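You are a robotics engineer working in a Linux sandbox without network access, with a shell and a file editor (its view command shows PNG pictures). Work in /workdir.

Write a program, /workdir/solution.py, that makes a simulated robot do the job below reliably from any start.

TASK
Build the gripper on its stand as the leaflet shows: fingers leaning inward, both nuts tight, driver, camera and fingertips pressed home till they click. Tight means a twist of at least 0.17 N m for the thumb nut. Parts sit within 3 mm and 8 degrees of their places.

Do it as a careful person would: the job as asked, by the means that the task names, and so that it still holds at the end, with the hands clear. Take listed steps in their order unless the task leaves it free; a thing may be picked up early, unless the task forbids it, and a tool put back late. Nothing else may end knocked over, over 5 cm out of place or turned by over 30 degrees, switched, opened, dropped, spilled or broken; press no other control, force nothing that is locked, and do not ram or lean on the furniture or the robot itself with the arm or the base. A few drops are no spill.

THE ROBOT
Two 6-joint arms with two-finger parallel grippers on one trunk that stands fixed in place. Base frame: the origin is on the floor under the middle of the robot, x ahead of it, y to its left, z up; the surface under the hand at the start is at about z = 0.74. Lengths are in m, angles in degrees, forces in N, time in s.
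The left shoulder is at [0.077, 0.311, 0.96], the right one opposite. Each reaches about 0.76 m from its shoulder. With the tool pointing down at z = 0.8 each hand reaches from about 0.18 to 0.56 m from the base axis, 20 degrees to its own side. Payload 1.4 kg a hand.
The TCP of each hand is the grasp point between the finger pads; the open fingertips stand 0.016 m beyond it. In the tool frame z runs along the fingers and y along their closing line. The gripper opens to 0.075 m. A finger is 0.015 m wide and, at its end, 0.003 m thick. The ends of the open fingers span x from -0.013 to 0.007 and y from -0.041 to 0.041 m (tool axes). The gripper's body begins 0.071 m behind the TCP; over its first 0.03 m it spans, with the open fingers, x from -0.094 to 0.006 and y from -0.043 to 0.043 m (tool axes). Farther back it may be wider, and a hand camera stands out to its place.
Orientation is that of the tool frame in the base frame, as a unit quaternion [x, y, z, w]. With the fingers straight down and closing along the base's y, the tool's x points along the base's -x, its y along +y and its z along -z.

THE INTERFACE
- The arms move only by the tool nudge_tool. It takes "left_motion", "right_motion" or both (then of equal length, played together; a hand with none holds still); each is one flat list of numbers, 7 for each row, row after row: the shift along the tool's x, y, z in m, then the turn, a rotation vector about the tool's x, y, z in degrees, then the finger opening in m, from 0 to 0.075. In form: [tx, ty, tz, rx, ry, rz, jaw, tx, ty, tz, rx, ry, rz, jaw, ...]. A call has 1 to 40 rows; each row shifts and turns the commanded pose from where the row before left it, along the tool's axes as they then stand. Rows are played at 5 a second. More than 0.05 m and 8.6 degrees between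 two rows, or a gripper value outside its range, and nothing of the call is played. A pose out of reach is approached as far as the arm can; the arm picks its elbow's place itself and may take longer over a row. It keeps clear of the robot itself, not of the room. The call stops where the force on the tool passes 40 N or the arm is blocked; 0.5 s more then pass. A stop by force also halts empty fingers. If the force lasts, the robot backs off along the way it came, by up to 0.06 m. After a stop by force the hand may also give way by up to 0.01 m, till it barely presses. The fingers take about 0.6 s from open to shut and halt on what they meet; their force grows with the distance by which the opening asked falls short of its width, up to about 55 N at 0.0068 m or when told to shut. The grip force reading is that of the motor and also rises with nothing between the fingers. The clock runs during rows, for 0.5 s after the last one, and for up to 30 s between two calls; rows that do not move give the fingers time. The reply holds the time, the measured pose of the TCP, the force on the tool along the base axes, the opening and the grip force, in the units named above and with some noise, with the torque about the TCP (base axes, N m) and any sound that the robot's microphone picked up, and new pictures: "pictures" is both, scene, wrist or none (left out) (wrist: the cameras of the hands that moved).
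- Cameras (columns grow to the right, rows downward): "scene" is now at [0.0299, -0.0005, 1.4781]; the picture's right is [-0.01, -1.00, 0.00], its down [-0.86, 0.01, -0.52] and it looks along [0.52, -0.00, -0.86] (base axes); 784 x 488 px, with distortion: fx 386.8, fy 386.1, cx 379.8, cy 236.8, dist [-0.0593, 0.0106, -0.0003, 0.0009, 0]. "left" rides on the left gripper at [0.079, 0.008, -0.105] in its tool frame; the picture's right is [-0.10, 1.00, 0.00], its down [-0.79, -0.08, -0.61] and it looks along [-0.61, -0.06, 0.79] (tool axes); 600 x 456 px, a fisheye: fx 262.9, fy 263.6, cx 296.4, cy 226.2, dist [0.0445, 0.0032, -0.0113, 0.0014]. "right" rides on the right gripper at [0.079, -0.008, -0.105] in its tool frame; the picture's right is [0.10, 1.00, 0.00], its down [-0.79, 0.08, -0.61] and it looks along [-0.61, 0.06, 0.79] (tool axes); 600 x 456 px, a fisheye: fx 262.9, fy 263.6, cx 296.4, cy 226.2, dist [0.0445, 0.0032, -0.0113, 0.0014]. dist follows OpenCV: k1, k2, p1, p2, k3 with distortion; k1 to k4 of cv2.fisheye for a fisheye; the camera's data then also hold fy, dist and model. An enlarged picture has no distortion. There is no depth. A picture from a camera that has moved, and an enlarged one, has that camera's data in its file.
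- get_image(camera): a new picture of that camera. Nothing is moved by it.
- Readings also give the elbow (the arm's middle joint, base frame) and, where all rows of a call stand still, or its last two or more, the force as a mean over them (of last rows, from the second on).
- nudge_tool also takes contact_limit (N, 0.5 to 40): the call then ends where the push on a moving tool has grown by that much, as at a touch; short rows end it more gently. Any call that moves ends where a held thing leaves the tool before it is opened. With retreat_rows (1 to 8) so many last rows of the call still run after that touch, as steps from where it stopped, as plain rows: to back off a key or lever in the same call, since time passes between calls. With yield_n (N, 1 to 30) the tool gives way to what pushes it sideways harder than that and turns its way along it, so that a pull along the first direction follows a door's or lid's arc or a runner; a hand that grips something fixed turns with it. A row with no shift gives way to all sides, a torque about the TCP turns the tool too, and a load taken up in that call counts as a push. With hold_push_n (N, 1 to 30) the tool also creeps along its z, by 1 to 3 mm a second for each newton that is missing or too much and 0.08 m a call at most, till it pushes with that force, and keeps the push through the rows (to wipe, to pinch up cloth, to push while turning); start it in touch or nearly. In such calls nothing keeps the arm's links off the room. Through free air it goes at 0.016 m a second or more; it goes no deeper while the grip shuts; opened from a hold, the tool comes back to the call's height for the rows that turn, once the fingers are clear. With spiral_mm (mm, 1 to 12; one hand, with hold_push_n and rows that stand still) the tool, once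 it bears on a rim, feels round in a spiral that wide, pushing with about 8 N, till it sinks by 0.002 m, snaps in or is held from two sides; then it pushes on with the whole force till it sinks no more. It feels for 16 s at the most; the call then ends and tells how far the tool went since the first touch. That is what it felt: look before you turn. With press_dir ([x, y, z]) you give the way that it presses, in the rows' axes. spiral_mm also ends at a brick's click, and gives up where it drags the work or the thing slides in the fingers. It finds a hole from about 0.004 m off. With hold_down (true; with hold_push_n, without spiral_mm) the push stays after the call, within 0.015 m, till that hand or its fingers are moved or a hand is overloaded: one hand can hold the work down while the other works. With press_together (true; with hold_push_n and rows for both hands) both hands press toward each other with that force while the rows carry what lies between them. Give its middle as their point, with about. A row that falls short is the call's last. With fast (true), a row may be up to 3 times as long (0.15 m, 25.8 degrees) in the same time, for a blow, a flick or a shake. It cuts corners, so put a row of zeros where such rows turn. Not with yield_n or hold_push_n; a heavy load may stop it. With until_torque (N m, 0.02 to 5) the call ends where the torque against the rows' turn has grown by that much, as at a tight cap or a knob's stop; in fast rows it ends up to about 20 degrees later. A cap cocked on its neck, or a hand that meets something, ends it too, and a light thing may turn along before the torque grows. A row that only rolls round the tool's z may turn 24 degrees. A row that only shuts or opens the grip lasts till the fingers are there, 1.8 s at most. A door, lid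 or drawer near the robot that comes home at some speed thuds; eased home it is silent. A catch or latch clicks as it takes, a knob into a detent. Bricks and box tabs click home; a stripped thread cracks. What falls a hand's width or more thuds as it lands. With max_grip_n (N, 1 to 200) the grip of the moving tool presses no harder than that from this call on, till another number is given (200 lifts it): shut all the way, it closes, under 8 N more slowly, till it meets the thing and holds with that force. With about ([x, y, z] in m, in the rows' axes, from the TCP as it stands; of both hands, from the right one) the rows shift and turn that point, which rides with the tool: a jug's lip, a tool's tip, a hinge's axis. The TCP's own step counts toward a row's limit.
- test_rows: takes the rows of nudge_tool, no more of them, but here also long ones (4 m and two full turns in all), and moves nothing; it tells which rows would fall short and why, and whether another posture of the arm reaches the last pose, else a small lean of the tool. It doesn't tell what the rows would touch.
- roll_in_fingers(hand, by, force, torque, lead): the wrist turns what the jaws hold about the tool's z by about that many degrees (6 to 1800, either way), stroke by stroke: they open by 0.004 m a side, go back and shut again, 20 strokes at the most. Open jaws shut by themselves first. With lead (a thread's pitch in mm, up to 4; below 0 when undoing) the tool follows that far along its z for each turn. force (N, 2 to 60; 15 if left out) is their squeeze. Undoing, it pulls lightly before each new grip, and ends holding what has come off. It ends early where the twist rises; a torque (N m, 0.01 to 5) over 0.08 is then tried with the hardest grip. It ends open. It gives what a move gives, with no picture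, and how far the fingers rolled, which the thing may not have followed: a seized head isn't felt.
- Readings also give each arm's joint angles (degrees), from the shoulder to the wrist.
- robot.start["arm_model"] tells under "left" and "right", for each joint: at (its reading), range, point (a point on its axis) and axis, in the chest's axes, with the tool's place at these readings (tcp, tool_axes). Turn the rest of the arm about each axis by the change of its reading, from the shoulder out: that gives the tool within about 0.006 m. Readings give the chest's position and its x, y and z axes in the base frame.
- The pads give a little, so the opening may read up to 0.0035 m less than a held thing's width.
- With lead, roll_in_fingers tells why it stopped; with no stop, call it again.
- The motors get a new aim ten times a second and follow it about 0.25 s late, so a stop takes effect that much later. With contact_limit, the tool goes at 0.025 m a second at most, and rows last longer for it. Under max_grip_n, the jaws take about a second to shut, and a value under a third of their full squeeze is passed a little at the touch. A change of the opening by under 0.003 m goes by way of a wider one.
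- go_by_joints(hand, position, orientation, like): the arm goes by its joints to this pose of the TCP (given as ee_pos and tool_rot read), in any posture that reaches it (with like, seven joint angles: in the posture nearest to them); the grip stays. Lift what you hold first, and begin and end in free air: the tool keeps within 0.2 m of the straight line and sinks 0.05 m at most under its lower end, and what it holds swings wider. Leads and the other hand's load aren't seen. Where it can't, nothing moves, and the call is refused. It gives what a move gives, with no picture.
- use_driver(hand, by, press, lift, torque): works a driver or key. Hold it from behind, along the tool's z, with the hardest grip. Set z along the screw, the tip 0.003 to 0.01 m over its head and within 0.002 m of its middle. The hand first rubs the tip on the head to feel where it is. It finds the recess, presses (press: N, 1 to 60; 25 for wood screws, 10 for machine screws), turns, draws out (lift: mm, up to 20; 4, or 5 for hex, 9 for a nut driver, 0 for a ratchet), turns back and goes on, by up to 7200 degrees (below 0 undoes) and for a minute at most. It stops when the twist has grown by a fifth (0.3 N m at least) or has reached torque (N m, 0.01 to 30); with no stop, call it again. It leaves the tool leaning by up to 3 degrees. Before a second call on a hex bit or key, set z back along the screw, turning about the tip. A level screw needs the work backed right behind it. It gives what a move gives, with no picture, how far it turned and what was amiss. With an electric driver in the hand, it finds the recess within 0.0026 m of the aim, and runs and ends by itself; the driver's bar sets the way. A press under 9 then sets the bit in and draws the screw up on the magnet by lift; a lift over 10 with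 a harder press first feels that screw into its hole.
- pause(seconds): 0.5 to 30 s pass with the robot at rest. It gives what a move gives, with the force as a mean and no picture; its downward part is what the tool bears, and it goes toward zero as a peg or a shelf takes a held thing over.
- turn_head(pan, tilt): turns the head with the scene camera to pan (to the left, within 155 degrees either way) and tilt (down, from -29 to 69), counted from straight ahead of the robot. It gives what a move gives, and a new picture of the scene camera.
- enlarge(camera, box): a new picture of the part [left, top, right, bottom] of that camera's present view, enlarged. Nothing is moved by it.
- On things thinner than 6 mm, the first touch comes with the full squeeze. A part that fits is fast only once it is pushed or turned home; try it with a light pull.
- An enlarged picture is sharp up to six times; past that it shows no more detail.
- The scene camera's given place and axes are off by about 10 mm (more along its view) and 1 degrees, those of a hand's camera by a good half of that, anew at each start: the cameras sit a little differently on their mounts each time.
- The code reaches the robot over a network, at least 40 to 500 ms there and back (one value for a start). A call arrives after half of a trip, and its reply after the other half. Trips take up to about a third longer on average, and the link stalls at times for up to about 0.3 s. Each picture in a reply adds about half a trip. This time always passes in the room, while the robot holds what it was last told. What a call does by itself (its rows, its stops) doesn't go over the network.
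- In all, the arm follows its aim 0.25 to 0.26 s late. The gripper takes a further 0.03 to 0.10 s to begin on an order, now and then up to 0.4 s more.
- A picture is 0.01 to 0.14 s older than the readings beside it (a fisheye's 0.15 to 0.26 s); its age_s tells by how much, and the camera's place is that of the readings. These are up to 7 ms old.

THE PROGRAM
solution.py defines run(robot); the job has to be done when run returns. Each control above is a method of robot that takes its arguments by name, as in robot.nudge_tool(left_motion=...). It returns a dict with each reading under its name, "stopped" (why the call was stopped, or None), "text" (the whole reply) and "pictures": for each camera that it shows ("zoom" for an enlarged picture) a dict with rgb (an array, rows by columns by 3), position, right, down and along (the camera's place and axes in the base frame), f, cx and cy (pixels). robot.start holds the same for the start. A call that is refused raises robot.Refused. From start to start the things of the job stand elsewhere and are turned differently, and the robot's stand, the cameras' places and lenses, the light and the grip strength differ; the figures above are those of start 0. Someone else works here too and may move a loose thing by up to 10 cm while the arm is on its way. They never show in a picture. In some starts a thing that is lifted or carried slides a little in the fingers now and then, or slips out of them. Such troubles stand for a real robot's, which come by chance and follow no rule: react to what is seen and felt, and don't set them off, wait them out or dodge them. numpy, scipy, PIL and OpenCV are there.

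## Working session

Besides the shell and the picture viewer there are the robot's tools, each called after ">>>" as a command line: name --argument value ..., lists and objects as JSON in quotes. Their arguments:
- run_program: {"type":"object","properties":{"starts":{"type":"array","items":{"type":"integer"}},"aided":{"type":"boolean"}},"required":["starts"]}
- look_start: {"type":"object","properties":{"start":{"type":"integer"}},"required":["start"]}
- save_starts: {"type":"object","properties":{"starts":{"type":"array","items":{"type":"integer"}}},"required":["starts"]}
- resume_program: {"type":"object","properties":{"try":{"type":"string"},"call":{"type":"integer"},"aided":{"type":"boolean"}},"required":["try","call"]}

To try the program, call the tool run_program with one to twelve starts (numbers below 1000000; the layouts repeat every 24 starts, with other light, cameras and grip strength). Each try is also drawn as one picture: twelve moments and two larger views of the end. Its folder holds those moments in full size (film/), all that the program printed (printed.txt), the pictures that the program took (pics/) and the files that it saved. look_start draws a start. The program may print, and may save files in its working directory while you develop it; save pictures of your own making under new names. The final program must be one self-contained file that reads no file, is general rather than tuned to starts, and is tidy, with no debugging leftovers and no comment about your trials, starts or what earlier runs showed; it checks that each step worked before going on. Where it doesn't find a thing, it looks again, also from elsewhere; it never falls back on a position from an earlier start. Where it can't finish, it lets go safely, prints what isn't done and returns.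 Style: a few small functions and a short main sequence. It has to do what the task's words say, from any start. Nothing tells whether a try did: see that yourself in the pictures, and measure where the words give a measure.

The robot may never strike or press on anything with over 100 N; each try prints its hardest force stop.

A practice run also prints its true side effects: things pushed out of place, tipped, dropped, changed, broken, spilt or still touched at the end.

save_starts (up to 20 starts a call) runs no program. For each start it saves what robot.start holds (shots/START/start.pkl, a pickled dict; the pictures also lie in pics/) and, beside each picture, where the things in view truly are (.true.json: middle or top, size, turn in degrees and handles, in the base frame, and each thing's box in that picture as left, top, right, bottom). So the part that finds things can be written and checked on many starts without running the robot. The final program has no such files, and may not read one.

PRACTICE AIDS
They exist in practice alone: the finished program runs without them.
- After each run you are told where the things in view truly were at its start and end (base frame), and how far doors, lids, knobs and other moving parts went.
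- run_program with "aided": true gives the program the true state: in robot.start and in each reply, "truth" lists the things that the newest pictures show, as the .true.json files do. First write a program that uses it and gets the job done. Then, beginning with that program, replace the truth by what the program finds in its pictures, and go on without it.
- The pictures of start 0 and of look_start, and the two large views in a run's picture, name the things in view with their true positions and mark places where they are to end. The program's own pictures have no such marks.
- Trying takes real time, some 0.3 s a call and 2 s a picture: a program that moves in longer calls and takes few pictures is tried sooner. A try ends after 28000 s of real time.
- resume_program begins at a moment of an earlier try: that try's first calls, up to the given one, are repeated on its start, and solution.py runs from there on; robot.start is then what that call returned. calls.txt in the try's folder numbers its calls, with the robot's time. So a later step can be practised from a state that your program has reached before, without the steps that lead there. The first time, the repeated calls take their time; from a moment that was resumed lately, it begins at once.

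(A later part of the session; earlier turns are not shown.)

View /workdir/tmp/m172b.png

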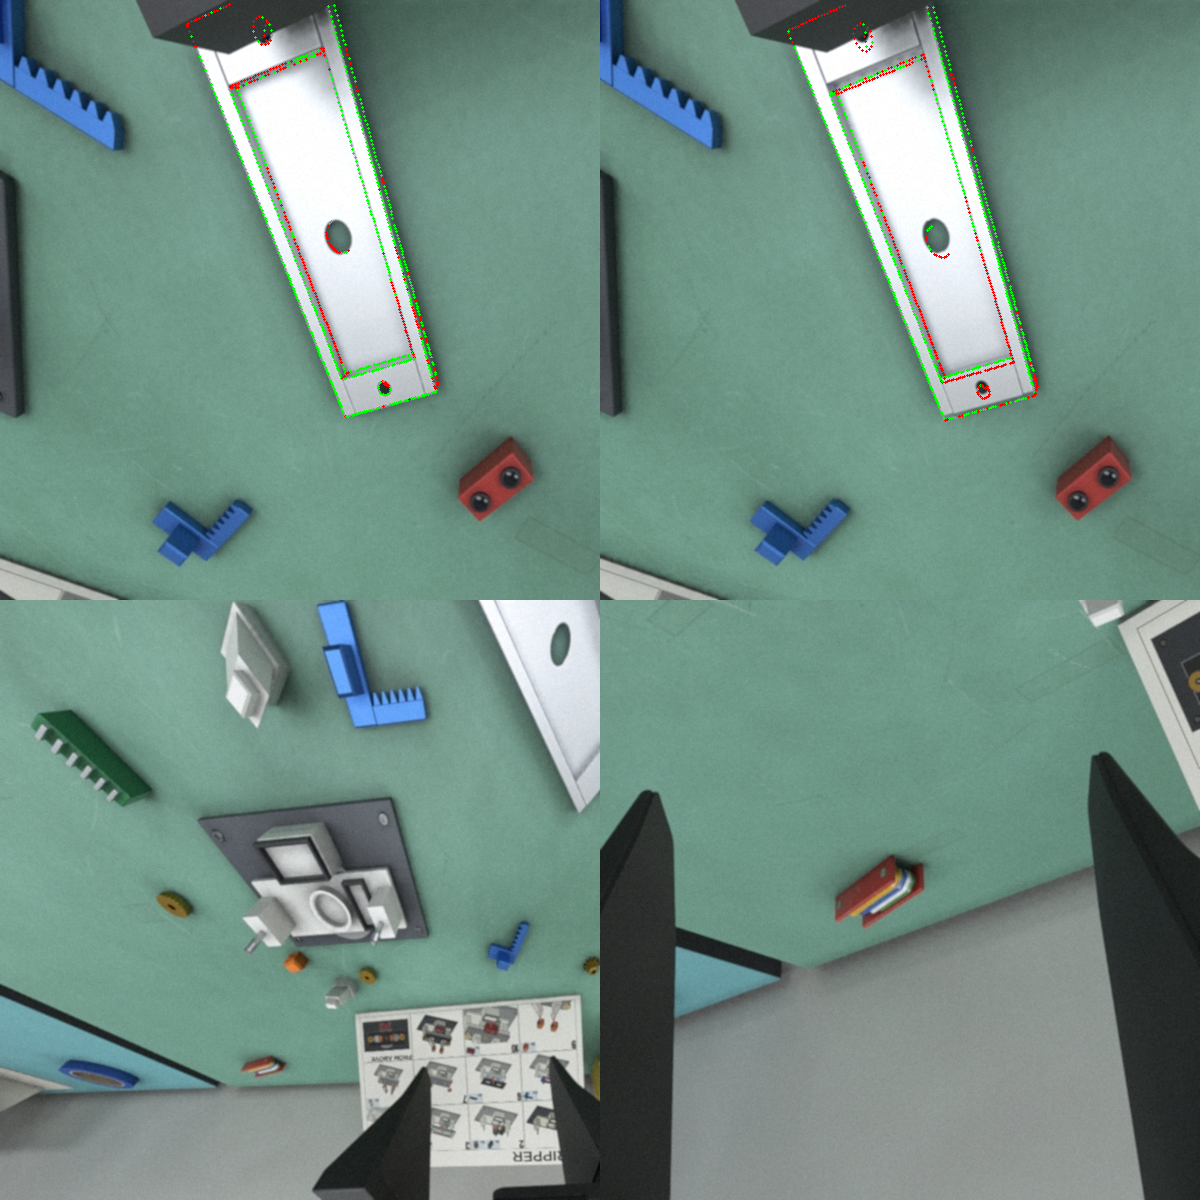

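```bash
cd /workdir && cat runs/044_start168/printed.txt; ls runs/044_start168/pics | grep png | head -70 | tr '\n' ' '; sed -n 20,60p runs/044_start168/calls.txt | tr '\n' ';'; sed -n 140,330p src/i_work.py
```

```text
trouble: the driver slipped out of the fingers
trouble: no driver is in sight and within reach
trouble: no driver is in sight and within reach
trouble: no driver is in sight and within reach
trouble: no driver is in sight and within reach
trouble: no driver is in sight and within reach
trouble: no driver is in sight and within reach
trouble: no driver is in sight and within reach
Given up, as no driver is in sight and within reach. Not done: driver, motor, channel, pinion, slider, slider, cover, nut, nut, finger, finger, fingertip, fingertip, camera, centring.
000_left.png 000_right.png 000_scene.png 006_scene.png 007_zoom.png 008_zoom.png 009_zoom.png 010_zoom.png 012_zoom.png 013_zoom.png 014_zoom.png 015_zoom.png 016_zoom.png 017_zoom.png 018_zoom.png 019_zoom.png 020_zoom.png 021_zoom.png 022_zoom.png 023_scene.png 024_left.png 026_left.png 028_left.png 029_left.png 031_left.png 032_left.png 034_left.png 038_left.png 045_scene.png 046_scene.png 047_zoom.png 048_left.png 050_zoom.png 051_zoom.png 054_scene.png 055_scene.png 056_scene.png 057_left.png 059_left.png 062_left.png 064_left.png 067_left.png 069_left.png 072_left.png 074_right.png 077_right.png 079_right.png 082_right.png 084_right.png 087_right.png 089_right.png 092_scene.png 093_scene.png 094_zoom.png 097_left.png 098_zoom.png 099_zoom.png 102_scene.png 103_scene.png 104_scene.png 105_left.png 107_left.png 109_left.png 112_left.png 114_left.png 116_left.png 119_left.png 121_right.png 123_right.png 126_right.png 20 20.1 s enlarge;21 22.0 s turn_head;22 31.1 s nudge_tool;23 37.8 s nudge_tool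;24 40.6 s nudge_tool;25 43.3 s nudge_tool;26 46.0 s nudge_tool;27 48.6 s nudge_tool;28 50.1 s nudge_tool;29 51.8 s nudge_tool;30 61.4 s nudge_tool;31 65.0 s nudge_tool;32 66.5 s nudge_tool;33 69.0 s nudge_tool;34 69.8 s go_by_joints;35 75.1 s nudge_tool;36 76.1 s turn_head;37 77.8 s turn_head;38 78.5 s enlarge;39 86.8 s nudge_tool;40 87.4 s enlarge;41 88.7 s enlarge;42 96.4 s nudge_tool;43 97.5 s turn_head;44 99.6 s turn_head;45 102.1 s turn_head;46 103.7 s nudge_tool;47 106.2 s nudge_tool;48 107.2 s nudge_tool;49 109.8 s nudge_tool;50 110.8 s nudge_tool;51 113.5 s nudge_tool;52 114.5 s nudge_tool;53 117.7 s nudge_tool;54 118.7 s nudge_tool;55 121.5 s nudge_tool;56 122.4 s nudge_tool;57 125.3 s nudge_tool;58 126.3 s nudge_tool;59 129.9 s nudge_tool;60 130.9 s nudge_tool;        bench.identify(move.arm, thing)


def off_grasp(arm, tool):
    """The shift and turn from the tool to a pose, at the pads and in the tool's axes."""
    return twist(pose(-PAD) @ inv(arm.tool) @ tool @ pose(PAD))


def reach_for(bench, arm, thing, approach):
    """Brings the open jaws round a part, to a pose in the part's frame."""
    above = (thing.corners - apply(thing.frame @ approach, PAD))[:, 2].max() + 0.012
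    tool, view = bench.travel(arm, shifted(thing.frame @ approach, EZ * (above + 0.006)))
    seen = bench.refit(arm, view, thing) > 0.55 or not thing.loose
    seen = seen or bench.locate(arm, view, [thing]) and bench.refit(arm, view, thing) > 0.55
    note_off("pick 0", arm.tool @ inv(approach), thing.frame, arm)  #DEV
    for attempt in range(6):
        if not seen:
            bench.forget(thing)
            raise Trouble(f"the {thing.kind} is not where it was")
        arm.correct(tool, max(1 - 0.2 * attempt, 0.6))
        tool = thing.frame @ approach
        if arm.solve(tool)[1] < 2 or clearance(arm, tool, arm.jaw, bench.besides(thing)) < 0:
            break
        view = bench.look(arm, arm.lower(tool, RUN_IN if attempt else max(above, RUN_IN)))
        seen = bench.refit(arm, view, thing) > 0.45 or not thing.on_mat
        note_off("pick 1", arm.tool @ inv(approach), thing.frame, arm)  #DEV
        touching = arm.force[2] > 15
        if seen and norm(off_grasp(arm, thing.frame @ approach)[:3] * (1, 0.7, 1)) < (2 + 0.4 * attempt) * MM:
            return arm.play(arm.shift(EZ * 2 * MM, MM) if touching else [])
        if touching and (arm.tool - tool)[2, 3] > 2.5 * MM:
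            break
    raise Trouble(f"the hand does not get round the {thing.kind}")


def grip(bench, thing, move, seat):
    """Shuts the jaws on the part for a seat and finds how it sits in them."""
    arm, grasp = move.arm, move.grasp
    note("=====", thing.kind, True, arm.hand, round(tilt_of(-grasp.tool)), grasp.point * 1000, grasp.width * 1000, move.cost, "skew", yaw_of(inv(thing.frame) @ move.frame))  #DEV
    approach = inv(thing.frame) @ move.frame @ grasp.tool
    arm.wait(0, move.opening)
    reach_for(bench, arm, thing, approach)
    arm.play(arm.wait(1, 0.0), "wrist", max_grip_n=200)
    squared = nudged(arm.tool, off_grasp(arm, thing.frame @ approach) * (1, 0, 1, 0, 1, 0), PAD) @ inv(grasp.tool)
    thing.frame = dragged(thing.frame, squared)
    view = View(arm.reply["pictures"][arm.hand])
    bench.locate(arm, view, [other for other in bench.landmarks(arm) if other is not thing])
    bench.refit(arm, view, thing)
    note("  hold", off_grasp(arm, thing.frame @ grasp.tool) * np.r_[[1000] * 3, [1 / DEG] * 3], (arm.width - grasp.width) * 1000)  #DEV
    if not -4 * MM < arm.width - grasp.width < (5.5 if thing.toppled else 2) * MM:
        arm.play(arm.wait(1, move.opening))
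        raise Trouble(f"the grip missed the {thing.kind}")
    arm.hold = nudged(np.eye(4), off_grasp(arm, thing.frame @ grasp.tool) * (1, 1, 1, 0, 1, 0), PAD) @ inv(grasp.tool)
    arm.held, arm.hold_quality, thing.seat = thing, 1.0, seat
    bench.things.remove(thing)


def pick(bench, thing, move, seat):
    grip(bench, thing, move, seat)
    move.arm.play(move.arm.shift(EZ * 0.045, 0.012))
    dev_drop(move.arm)  #DEV


def wide_opening(arm, things):
    """How far the jaws can open where they stand."""
    return next(arm.width + spare for spare in (0.03, 0.02, 0.014, 0.01, 0.007, 0.005)
                if spare < 0.006 or clearance(arm, arm.tool, arm.width + spare, things) > max(2 * MM, spare - 0.025))


def release(bench, arm, frame):
    """Lets go of the held part, which should be in this pose, and looks closely at it."""
    thing, arm.held, opening = arm.held, None, wide_opening(arm, bench.things)
    thing.frame = frame
    bench.things.append(thing)
    rise = thing.corners[:, 2].max() - arm.tool[2, 3] + 0.032
    arm.play(arm.wait(2, opening) + arm.shift(EZ * rise, 0.006) + arm.wait(2))
    return check_seat(bench, arm, thing)


def check_seat(bench, arm, thing):
    """Finds the pose of a part just below the hand; false if it is not there."""
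    for lift in (MM, 5 * MM):
        view = bench.close_look(arm, thing.corners, max(0.012, 0.06 - thing.body.radius) + 2 * lift,
                                [other for other in bench.landmarks(arm) if other is not thing])
        quality = bench.find_seat(arm, view, thing, lift)
        note_all(bench, arm, view)  #DEV
        if quality > SURE:
            break
    return quality > 0.5


def lay(bench, arm, frame):
    """Leaves the held part on the mat in this pose."""
    def tool(height):
        return shifted(frame, EZ * height) @ inv(arm.hold)

    thing, toppled = arm.held, arm.held.toppled
    note("! down", thing.kind, (frame[:2, 3] * 1000).round(), round(tilt_of(frame)))  #DEV
    arm.correct(bench.travel(arm, tool(0.014))[0])
    bench.inspect(arm, Seat(thing.kind, bench.stand, inv(bench.stand.frame) @ frame))
    for _ in range(3):
        bench.look(arm, arm.lower(tool(-MM)))
        if apply(arm.load, thing.body.corners)[:, 2].min() < TABLE_Z + MM:
            break
        arm.correct(tool(-MM), 0.8)
    if not release(bench, arm, dragged(frame, arm.load)) or toppled:
        bench.identify(arm, thing)
    else:
        thing.frame = dragged(frame, thing.frame)


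def set_down(bench, arm):
    """Leaves the held part on a free spot of the mat, from which it is easy to bring to its goal."""
    thing = arm.held
    frames = some(free_poses(bench, thing.body, thing.frame[:3, :3] if thing.toppled else np.eye(3)), 1000)
    lay(bench, arm, best_stop(Site(*held_grasp(arm), frames, bench.things, 0.016, 0.045, 0.6),
                              Site(bench.arms, grasps_for(thing), frames, bench.things, 0.016, 0.045, 0.6),
                              goal_site(bench, thing, thing.seat)))


# ---------------------------------------------------------------- putting parts in their seats

def hover(bench, arm, seat):
    """Brings the held part just above the rim of its seat."""
    for attempt in range(6):
        aim = seat.tool(arm, seat.entry + 3 * MM)
        arm.play(arm.lower(aim) + arm.wait(1))
        bench.inspect(arm, seat)
        arm.correct(aim, 0.85 if attempt == 0 else 0.55)
        note_off("put 1", arm.load, seat.frame, arm)  #DEV
        if seat.aside(arm.load) < (0.9 + 0.1 * attempt) * MM:
            return
    if seat.aside(arm.load) > 5 * MM:
        raise Trouble(f"the {seat.kind} does not come over its seat")


def sink(bench, arm, seat):
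    """Lowers the held part into its seat step by step, shaking it where it catches; false if it stays caught."""
    aim, enough = seat.entry - 3.5 * MM, seat.entry - 3 * MM if seat.clicks else seat.rest + 1.5 * MM
    for _ in range(12):
        arm.play(arm.glide(seat.tool(arm, aim)) + arm.wait(1))
        wanted = max(aim + 2.5 * MM, enough)
        if seat.height(arm.load) > wanted or aim > seat.entry - 4 * MM or aim < enough:
            bench.inspect(arm, seat)
        note_off("put 2", arm.load, seat.frame, arm)  #DEV
        for force, size in ((1.5, 0), (3, 0), (3, 1), (3, 2)) if seat.kind == "fingertip" else ((0, 2), (0, 3)):
            if seat.height(arm.load) > wanted:
                aim = seat.height(arm.load) - 3.5 * MM
                wanted = max(aim + 2.2 * MM, enough)
                arm.centre(seat.tool(arm, aim), (0.6, 0.6, 0))
                arm.play(arm.glide(seat.tool(arm, aim), force) + arm.wiggle(size * MM) + arm.wait(1))
                bench.inspect(arm, seat)
                note_off("put 3", arm.load, seat.frame, arm)  #DEV
        height = seat.height(arm.load)
        if height > wanted or height < enough:
            break
        aim = max(height - (10 * MM if height < seat.entry - 2 * MM else 5 * MM), seat.rest - 1.5 * MM)
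    return seat.height(arm.load) < enough


def press(bench, arm, seat):
    """Presses the held part home, harder and harder until it clicks, then eases off without pulling.

    The hand is kept over the seat, as the part wedges if it drifts. What the load bends in the arm is not remembered."""
    unloaded = arm.error, arm.doubt
    for force in (2, 5, 8, 11, 14, 17, 20, 23, 26):
        height = seat.height(arm.load)
        if height < -5 * MM:
            raise Trouble(f"nothing bears the {seat.kind}")
        aim = seat.tool(arm, max(height - 3 * MM, min(height, seat.rest) - MM) * seat.movable)
        arm.play(arm.glide(aim, force) + arm.wiggle(MM * (force > 18)) + arm.wait(4))
        note_off("put 5", arm.load, seat.frame, arm)  #DEV
        if bench.home(seat):
            break
        bench.inspect(arm, seat)
        note_off("put 4", arm.load, seat.frame, arm)  #DEV
        arm.centre(seat.tool(arm, seat.height(arm.load)), (0.7, 0.7, 0))
    else:
        seat.bottomed += seat.height(arm.load) < 1.5 * MM
    arm.error, arm.doubt = unloaded
    arm.play(arm.glide(seat.tool(arm, 0 if bench.home(seat) or seat.bottomed else seat.rest), 1 + force / 5))


def leave(bench, arm, seat):
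    """Lets go of the part in its seat, pressing it home first if it is one that clicks."""
    if seat.clicks:
        press(bench, arm, seat)
    thing, level = arm.held, shifted(seat.frame, EZ * (0 if bench.home(seat) or seat.bottomed else seat.rest))
    found = release(bench, arm, shifted(level, (arm.load - level)[:3, 3] * (0.7, 0.7, 0) * seat.movable))
    note_off("SEAT", thing.frame, seat.frame, arm)  #DEV
    if not found and not bench.home(seat):
        bench.forget(thing)
```

View /workdir/runs/044_start168/film.png

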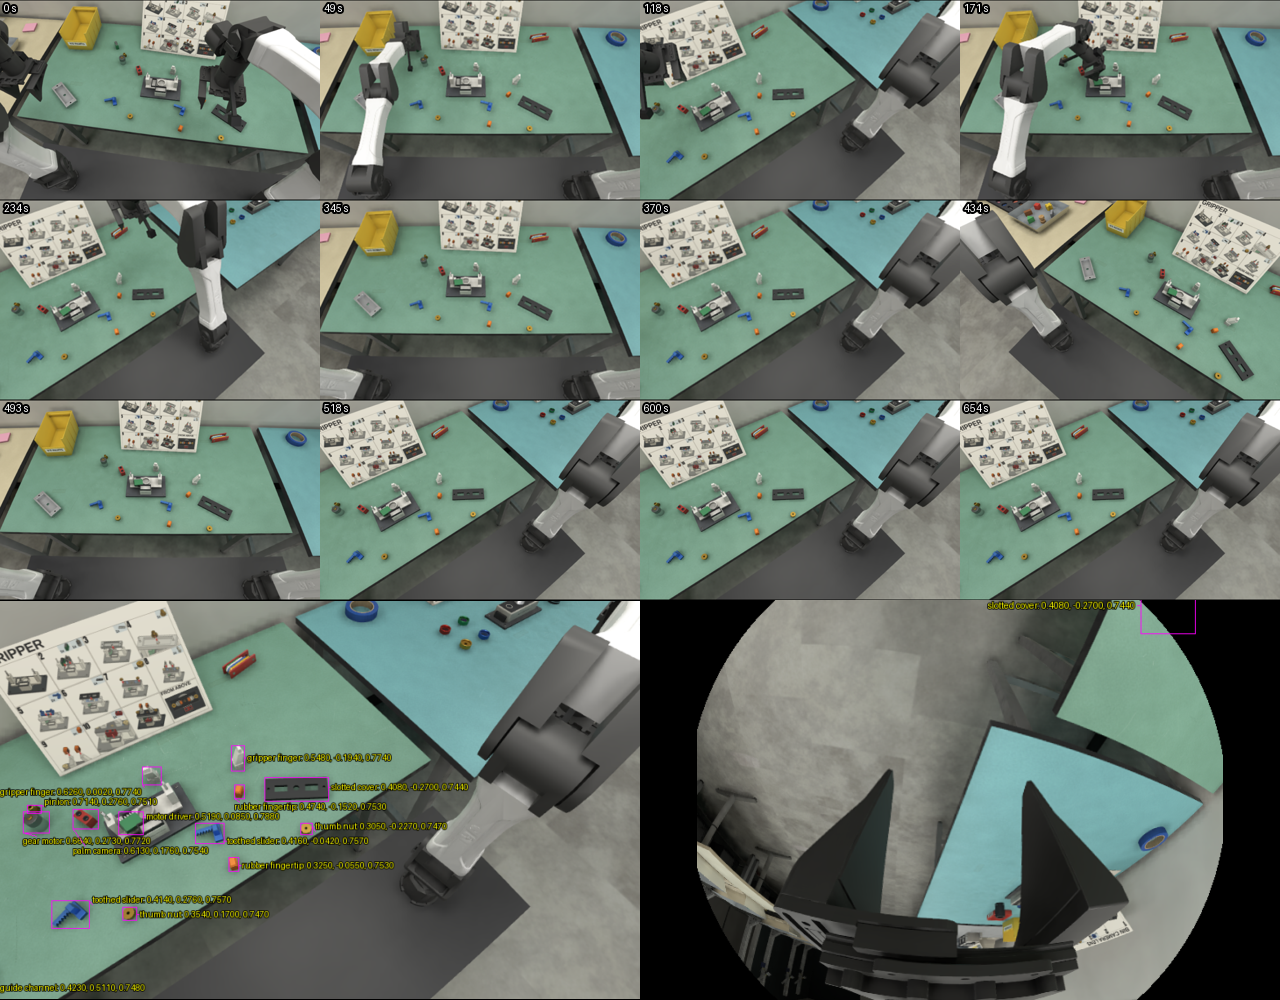

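```bash
cd /workdir && python - <<'E'
import cv2,numpy as np
d='runs/044_start168/pics/'
fs=['032_left','034_left','038_left','047_zoom','050_zoom','051_zoom']
ims=[cv2.imread(d+f+'.png') for f in fs]
ims=[cv2.resize(i if 'left' not in f else i[40:400,120:480],(600,600)) for i,f in zip(ims,fs)]
cv2.imwrite('tmp/m168.png',np.vstack([np.hstack(ims[:3]),np.hstack(ims[3:])]))
E
sed -n 330,462p src/i_work.py; cat src/f_arm.py
```

```text
        bench.forget(thing)
        raise Trouble(f"the {thing.kind} is not to be seen in its seat")


def put(bench, arm, seat):
    """Puts the held part in its seat."""
    seat.tried = True
    aim, _ = bench.travel(arm, seat.tool(arm, seat.entry + 0.012))
    bench.inspect(arm, seat)
    note_off("put 0", arm.load, seat.frame, arm)  #DEV
    arm.correct(aim)
    for _ in range(4):
        tool = seat.tool(arm, 1.5 * MM)
        if arm.solve(tool)[1] < 1 or clearance(arm, tool, arm.width + 0.005, bench.things) < 0:
            raise Trouble(f"the {seat.kind} cannot reach its seat as it is held")
        hover(bench, arm, seat)
        if sink(bench, arm, seat):
            return leave(bench, arm, seat)
        arm.play(arm.glide(seat.tool(arm, seat.entry + 3 * MM)))
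    raise Trouble(f"the {seat.kind} does not go into its seat")


def move_in_place(bench, thing):
    """The best way to take hold of a part on the stand."""
    move = Move(Site(bench.arms, GRASPS[thing.kind], [thing.frame], bench.besides(thing), 0.012, 0.045))
    if np.isinf(move.cost):
        raise Trouble(f"no hand gets at the {thing.kind}")
    return move


def look_in_seat(bench, seat):
    """Looks whether a missing part is in its seat already."""
    thing = Thing(seat.kind, shifted(seat.frame, EZ * seat.rest))
    move = move_in_place(bench, thing)
    move.arm.wait(0, min(move.opening + 0.02, OPEN))
    bench.things.append(thing)
    bench.travel(move.arm, shifted(thing.frame @ move.grasp.tool, EZ * 0.04))
    if not check_seat(bench, move.arm, thing):
        bench.forget(thing)


def shift_along(bench, thing, by):
    """Takes hold of a slider, or of the finger on it, and moves it outward by that much."""
    move, outward = move_in_place(bench, thing), unit(thing.frame[:3, 0] * (1, 1, 0))
    arm, fixed = move.arm, [thing for thing in bench.landmarks(move.arm) if thing.kind not in MOVABLE]

    def place():
        bench.close_look(arm, thing.frame[:3, 3], 0.07, fixed)
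        return apply(arm.tool @ inv(move.grasp.tool), EZ * 0.007) @ outward

    note("=====", "shift", True, arm.hand, round(tilt_of(-move.grasp.tool)), move.grasp.point * 1000, move.cost, by * 1000)  #DEV
    arm.wait(0, move.opening)
    reach_for(bench, arm, thing, move.grasp.tool)
    arm.play(arm.wait(2, 0.0), max_grip_n=200)
    aim, way, allowance = place() + by, np.sign(by), abs(by) + 0.02
    while allowance > 0 and 0.2 * MM < way * by < 12 * MM:
        step = np.clip(0.7 * abs(by), 0.45 * MM, 3 * MM)
        arm.play(arm.shift(outward * way * step, 0.7 * MM) + arm.wait(2))
        by, allowance = aim - place(), allowance - step
        note("left to go", by * 1000, np.array(arm.reply[arm.hand + "_ft_force"]))  #DEV
    arm.play(arm.wait(2, wide_opening(arm, bench.besides(thing))) + arm.shift(EZ * 0.07, 0.008))


# ---------------------------------------------------------------- turning the nuts

LEAD, NUT_OPENING, TIGHT = 1.0 * MM, 0.036, 0.42


def nut_arc(bench, nut, seat):
    """The arm and the longest clockwise run of grasps round a nut that are in reach and clear of the other parts."""
    best = (0.0, None, None)
    for arm in bench.arms:
        for pitch in (10, 18, 25, 32, 39):
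            grasps = np.array([grasp_at((0, 0, 12), yaw, pitch, 0, 0).tool for yaw in range(720, 0, -8)])
            joints, room = arm.solve(seat.frame @ grasps)
            room = np.minimum(room, arm.solve(shifted(seat.frame, EZ * 0.02) @ grasps)[1] + 1)
            gaps = np.tile([clearance(arm, tool, NUT_OPENING, bench.besides(nut)) if spare > 6 else 0
                            for tool, spare in zip(seat.frame @ grasps[:45], room)], 2)
            for arc in (slice(first, first + count) for first in range(45) for count in range(3, 25)):
                if abs(np.diff(joints[arc], axis=0)).max() < 30 * DEG:
                    ease = (1 - pitch / 60) * min(room[arc].mean() / 12, 1) * np.clip(gaps[arc].min() / (4 * MM), 0, 1)
                    best = max(best, (ease * (len(gaps[arc]) - 2), arm, grasps[arc]), key=lambda item: item[0])
    if best[0] <= 0:
        raise Trouble("no hand can turn the nut")
    return best[1:]


def stroke(arm, tools, torque=None):
    """Turns a nut through these poses of the tool, and goes back with open jaws.

    Without a torque the grip is light, and slips once the nut is down. With one, true tells that the nut withstood it."""
    def rows(poses, count=1):
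        joints = arm.solve(poses)[0] + arm.lag
        return arm.through([way for a, b in zip(joints, joints[1:]) for way in np.linspace(a, b, count + 1)[1:]])

    if torque:
        arm.play(arm.wait(1, 0.0), max_grip_n=200)
        if abs(arm.width - 23 * MM) > 2 * MM:
            raise Trouble("the grip missed the nut")
        tight = arm.play(rows(tools, 3) + arm.wait(1), until_torque=torque)
        note("TIGHT", tight, off_grasp(arm, tools[-1])[:3] * 1000, np.array(arm.reply[arm.hand + "_wrist_torque"]), yaw_of(arm.tool @ inv(tools[0])))  #DEV
        arm.play(arm.wait(1, NUT_OPENING))
        if tight:
            return True
    else:
        arm.play(arm.wait(1, 0.0) + rows(tools) + arm.wait(1) + arm.wait(1, NUT_OPENING), max_grip_n=12)
    arm.centre(tools[-1], 0.25)
    arm.play(rows(tools[::-1]))
    arm.centre(tools[0], 0.25)
    return False


def screw_down(bench, nut, seat):
    """Runs a nut down, then turns it with the hardest grip until it withstands the twist, or slips even in that."""
    arm, grasps = nut_arc(bench, nut, seat)
    drop, forced = LEAD * (len(grasps) - 1) / 45, 0.0
    arm.wait(0, NUT_OPENING)
    arm.centre(bench.travel(arm, shifted(nut.frame @ grasps[0], EZ * RUN_IN))[0], 1.0)
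    arm.play(arm.lower(nut.frame @ grasps[0]))
    for _ in range(12 + int(seat.rest / drop / 2)):
        if not check_seat(bench, arm, nut):
            raise Trouble("the nut is not to be seen on its stud")
        height = (nut.frame - seat.frame)[2, 3]
        nut.frame = shifted(seat.frame, EZ * max(height, 0))
        note("NUT", height * 1000, off_grasp(arm, nut.frame @ grasps[0])[:3] * 1000, arm.hand, tilt_of(-grasps[0]), len(grasps), true_yaw(nut))  #DEV
        light = int(np.clip((height - 0.25 * MM) / drop, 0, 6))
        for _ in range(light):
            nut.frame = shifted(nut.frame, -EZ * drop)
            stroke(arm, nut.frame @ grasps)
        forced += drop * (not light)
        if height - light * drop < 2.5 * MM and stroke(arm, nut.frame @ grasps, TIGHT) or forced > 2.5 * LEAD:
            return arm.play(arm.shift(EZ * 0.03, 0.006))
    raise Trouble("the nut does not come tight")


# ---------------------------------------------------------------- one arm, and how far its readings are off

OPEN = 0.075
RUN_IN = 0.015
MOUNT = {"left": pose((0.079, 0.008, -0.105), rot(np.radians((-28.43, -31.39, 91.75)))),
         "right": pose((0.079, -0.008, -0.105), rot(np.radians((-30.58, -27.70, 81.06))))}

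# How far off things may be: each joint, the bench's place and turn, and the tool's place and turn in one posture.
ARM_DOUBT = np.r_[[2.2 * DEG] * 6, 0.015, 0.015, 0.008, np.radians((0.4, 0.4, 0.8)), [1.3 * MM] * 3, [0.22 * DEG] * 3]
LOCAL = np.arange(18) >= 12
# Turns that take up the play of the joints that gravity leaves slack, and the joints' stiffness in N m per radian.
PLAY = np.radians((0.7, 0, 0, 0, -1.8, 1.6))
STIFFNESS = np.array([400, 400, 400, 26, 26, 26])
MOST_LAG = np.radians((2, 4, 8, 6, 4, 4))


class Trouble(Exception):
    """A step did not work."""


def twist(frame):
    return np.r_[frame[:3, 3], rotvec(frame)]


class Arm:
    """Moves one arm. Poses named reading or command are the motors'; all others are true ones."""

    def __init__(self, robot, hand, sounds):
        self.robot, self.hand, self.sounds = robot, hand, sounds
        self.error, self.doubt = np.zeros(len(ARM_DOUBT)), np.diag(ARM_DOUBT ** 2)
        self.mount, self.mount_quality = MOUNT[hand], 0.3
        self.held, self.hold, self.hold_quality = None, None, 1.0
        self.base, self.lag, self.target, self.mishaps = np.zeros(3), np.zeros(6), None, []
        self.joints = joints_of(robot.start, hand)
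        self.take(robot.start)
        self.command, self.jaw, self.anchored = self.reading, min(self.width, OPEN), False

    def take(self, reply):
        joints = joints_of(reply, self.hand)
        kept = np.exp(-norm(joints - self.joints) * LOCAL)
        self.error = self.error * kept
        self.doubt = self.doubt * np.outer(kept, kept) + np.diag((1 - kept ** 2) * ARM_DOUBT ** 2)
        self.sounds += re.findall(r"\b(snap|pop)\b", reply["text"])
        self.reply, self.joints = reply, joints
        self.width, self.force = reply[self.hand + "_width"], reply[self.hand + "_ft_force"]
        self.reading = pose(reply[self.hand + "_ee_pos"], Rotation.from_quat(reply[self.hand + "_tool_rot"]).as_matrix())
        return reply

    def truly(self, joints, error=None):
        """Where the tool is at these joint readings."""
        error = self.error if error is None else error
        tool = pose(error[6:9], rot(error[9:12])) @ links(self.hand, joints + error[:6])[-1]
        return pose(tool[:3, 3] + error[12:15], rot(error[15:]) @ tool[:3, :3])

    def solve(self, tools):
        """The joint readings that bring the tool to these poses, and the room that the joints have left."""
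        plain = pose(matrix=rot(-self.error[15:])) @ tools
        plain[..., :3, 3] = tools[..., :3, 3] - self.error[12:15]
        joints, room = solve_joints(self.hand, inv(pose(self.error[6:9], rot(self.error[9:12]))) @ plain, self.error[:6])
        return joints, np.minimum(room, solve_joints(self.hand, pose(-self.base) @ tools)[1])

    def bend(self, joints):
        """How far the elbow is from straight, as it is read or as it truly is."""
        true = solve_joints(self.hand, pose(-self.base) @ self.truly(joints))[0]
        return max(min(joints[2], true[2]) - JOINT_LOW[2], 10 * DEG)

    def blur(self, joints):
        """How far off the tool may be at these joint readings."""
        here = self.truly(joints)[:3, 3]
        slopes = np.array([self.truly(joints, self.error + step)[:3, 3] - here for step in np.eye(18) * 1e-5]) * 1e5
        return np.sqrt(np.trace(slopes.T @ self.doubt @ slopes))

    def tool_with(self, error):
        return self.truly(self.joints, error) @ inv(links(self.hand, self.joints)[-1]) @ self.reading

    @property
    def tool(self):
        return self.tool_with(self.error)

    @property
    def camera(self):
        return self.tool @ self.mount

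    @property
    def load(self):
        """The pose of the held part."""
        return self.tool @ self.hold

    @property
    def goal(self):
        """The true pose that the present command stands for."""
        return self.truly(solve_joints(self.hand, self.command)[0])

    def camera_slopes(self):
        back = inv(self.camera)
        return np.column_stack([twist(back @ self.tool_with(self.error + step) @ self.mount) * 1e5
                                for step in np.eye(len(self.error)) * 1e-5])

    def camera_doubt(self):
        """A root of the doubt in the camera's pose for a new picture."""
        self.doubt = self.doubt + np.diag(0.3 * LOCAL * ARM_DOUBT ** 2)
        slopes = self.camera_slopes()
        return np.linalg.cholesky(slopes @ self.doubt @ slopes.T)

    def learn(self, camera, spread):
        """Takes in where a picture showed the camera to be."""
        slopes = self.camera_slopes()
        before = slopes @ self.doubt @ slopes.T
        gain = self.doubt @ slopes.T @ np.linalg.inv(before)
        for _ in range(3):
            self.error = self.error + gain @ twist(inv(self.camera) @ camera)
        self.doubt = self.doubt - gain @ (before - spread) @ gain.T

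    def own_scene(self):
        """The hand and what it holds, as they stand in the way of its camera."""
        tool = inv(self.mount)
        return hand_scene(tool, self.width) + ([(self.held.body, tool @ self.hold, False)] if self.held else [])

    def rows(self, commands):
        """Rows to these commands, rounded as the robot rounds them."""
        rows = []
        for target in commands:
            start, (distance, angle) = self.command, apart(self.command, target)
            count = 1 + int(max(distance / 0.048, angle / 8.4))
            for share in np.arange(1, count + 1) / count:
                step = inv(self.command) @ between(start, target, share)
                shift, turn = step[:3, 3].round(4), np.degrees(rotvec(step)).round(2)
                self.command = self.command @ pose(shift, rot(np.radians(turn)))
                rows.append([*shift, *turn, self.jaw])
        return rows

    def through(self, way):
        return self.rows([links(self.hand, within_limits(joints))[-1] for joints in way])

    def shift(self, by, stride):
        """Rows that move the tool straight by a vector, none longer than stride."""
        start, count = self.goal, 1 + int(norm(by) / stride)
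        return self.through(self.solve(np.array([shifted(start, by * k / count) for k in range(1, count + 1)]))[0])

    def lower(self, tool, rise=RUN_IN):
        """Rows that rise and come down to a pose, always from one side, so that the joints trail alike each time."""
        heights = np.r_[rise, rise, np.linspace(rise, 0, 1 + round(rise / (3 * MM)))]
        aside = np.r_[0, np.minimum(heights[1:] / RUN_IN, 1)]
        joints = self.solve(np.array([shifted(tool, EZ * height) for height in heights]))[0]
        return self.through(joints + self.lag - np.outer(aside, PLAY))

    def glide(self, tool, force=0.0):
        """Rows that go slowly on to a pose and press down there with a force."""
        start, end = solve_joints(self.hand, self.command)[0], self.solve(tool)[0]
        levers = [apply(self.truly(end - step) - self.truly(end), PAD)[2] * 1e4 for step in np.eye(6) * 1e-4]
        end = end + self.lag + force * np.divide(levers, STIFFNESS)
        distance, angle = apart(self.truly(start), self.truly(end))
        return self.through(np.linspace(start, end, 2 + int(max(distance / (2.5 * MM), angle / 1.5)))[1:])

    def wiggle(self, size):
        """Rows that shake the tool to and fro in four directions, turning it a little."""
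        middle, bearing = self.command, self.joints[0]
        ends = [(side * rot(EZ * bearing) @ (x, 1.5 * y, 0), side * turn)
                for x, y, turn in ((0, 1, 0), (1, 0, 0), (0.7, 0.7, 1), (0.7, -0.7, 1)) for side in (1, 0, -1, 0)]
        return self.rows([slid(middle, (*(size * by), turn * DEG)) for by, turn in ends if size])

    def correct(self, tool, gain=1.0):
        """Takes in how far the joints stopped short of a pose."""
        self.lag = np.clip(self.lag + gain * (self.solve(tool)[0] - self.solve(self.tool)[0]), -MOST_LAG, MOST_LAG)

    def centre(self, tool, gain):
        """Takes in how far the hand stopped aside of a pose, with a gain for each of x, y and z."""
        self.correct(shifted(self.tool, np.multiply(gain, apply(tool, PAD) - apply(self.tool, PAD))))

    def wait(self, count, jaw=None):
        self.jaw = self.jaw if jaw is None else round(float(np.clip(jaw, 0, OPEN)), 4)
        return [[0, 0, 0, 0, 0, 0, self.jaw]] * count

    def play(self, rows, pictures=None, **options):
        """Plays the rows; true if the torque that was asked for ended them. Any other stop is a trouble."""
        for first in range(0, len(rows), 40):
            last = first + 40 >= len(rows)
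            if pictures and last:
                options["pictures"] = pictures
            motion = [float(value) for row in rows[first:first + 40] for value in row]
            reply = self.take(self.robot.nudge_tool(**{self.hand + "_motion": motion}, **options))
            strayed = "out of reach" in reply["text"] or last and apart(self.reading, self.command)[0] > 0.06
            stopped = reply["stopped"] or strayed and "the arm fell short of its way"
            if stopped:
                self.command, self.anchored, self.lag = self.reading, False, np.zeros(6)
            if self.held and self.width < 3 * MM:
                kind, self.held = self.held.kind, None
                raise Trouble(f"the {kind} slipped out of the fingers")
            if stopped and "torque grew" not in stopped:
                raise Trouble(stopped)
            if stopped:
                return True
        return False

    def anchor(self):
        """Makes the robot's command the same as ours again. The hand has to be in free air."""
        if not self.anchored:
            try:
                self.take(self.robot.go_by_joints(
                    hand=self.hand, position=self.command[:3, 3].tolist(),
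                    orientation=Rotation.from_matrix(self.command[:3, :3]).as_quat().tolist(),
                    like=list(self.reply[self.hand + "_joint angles"])))
                self.anchored = not self.reply["stopped"]
            except self.robot.Refused:
                self.anchored = False
```

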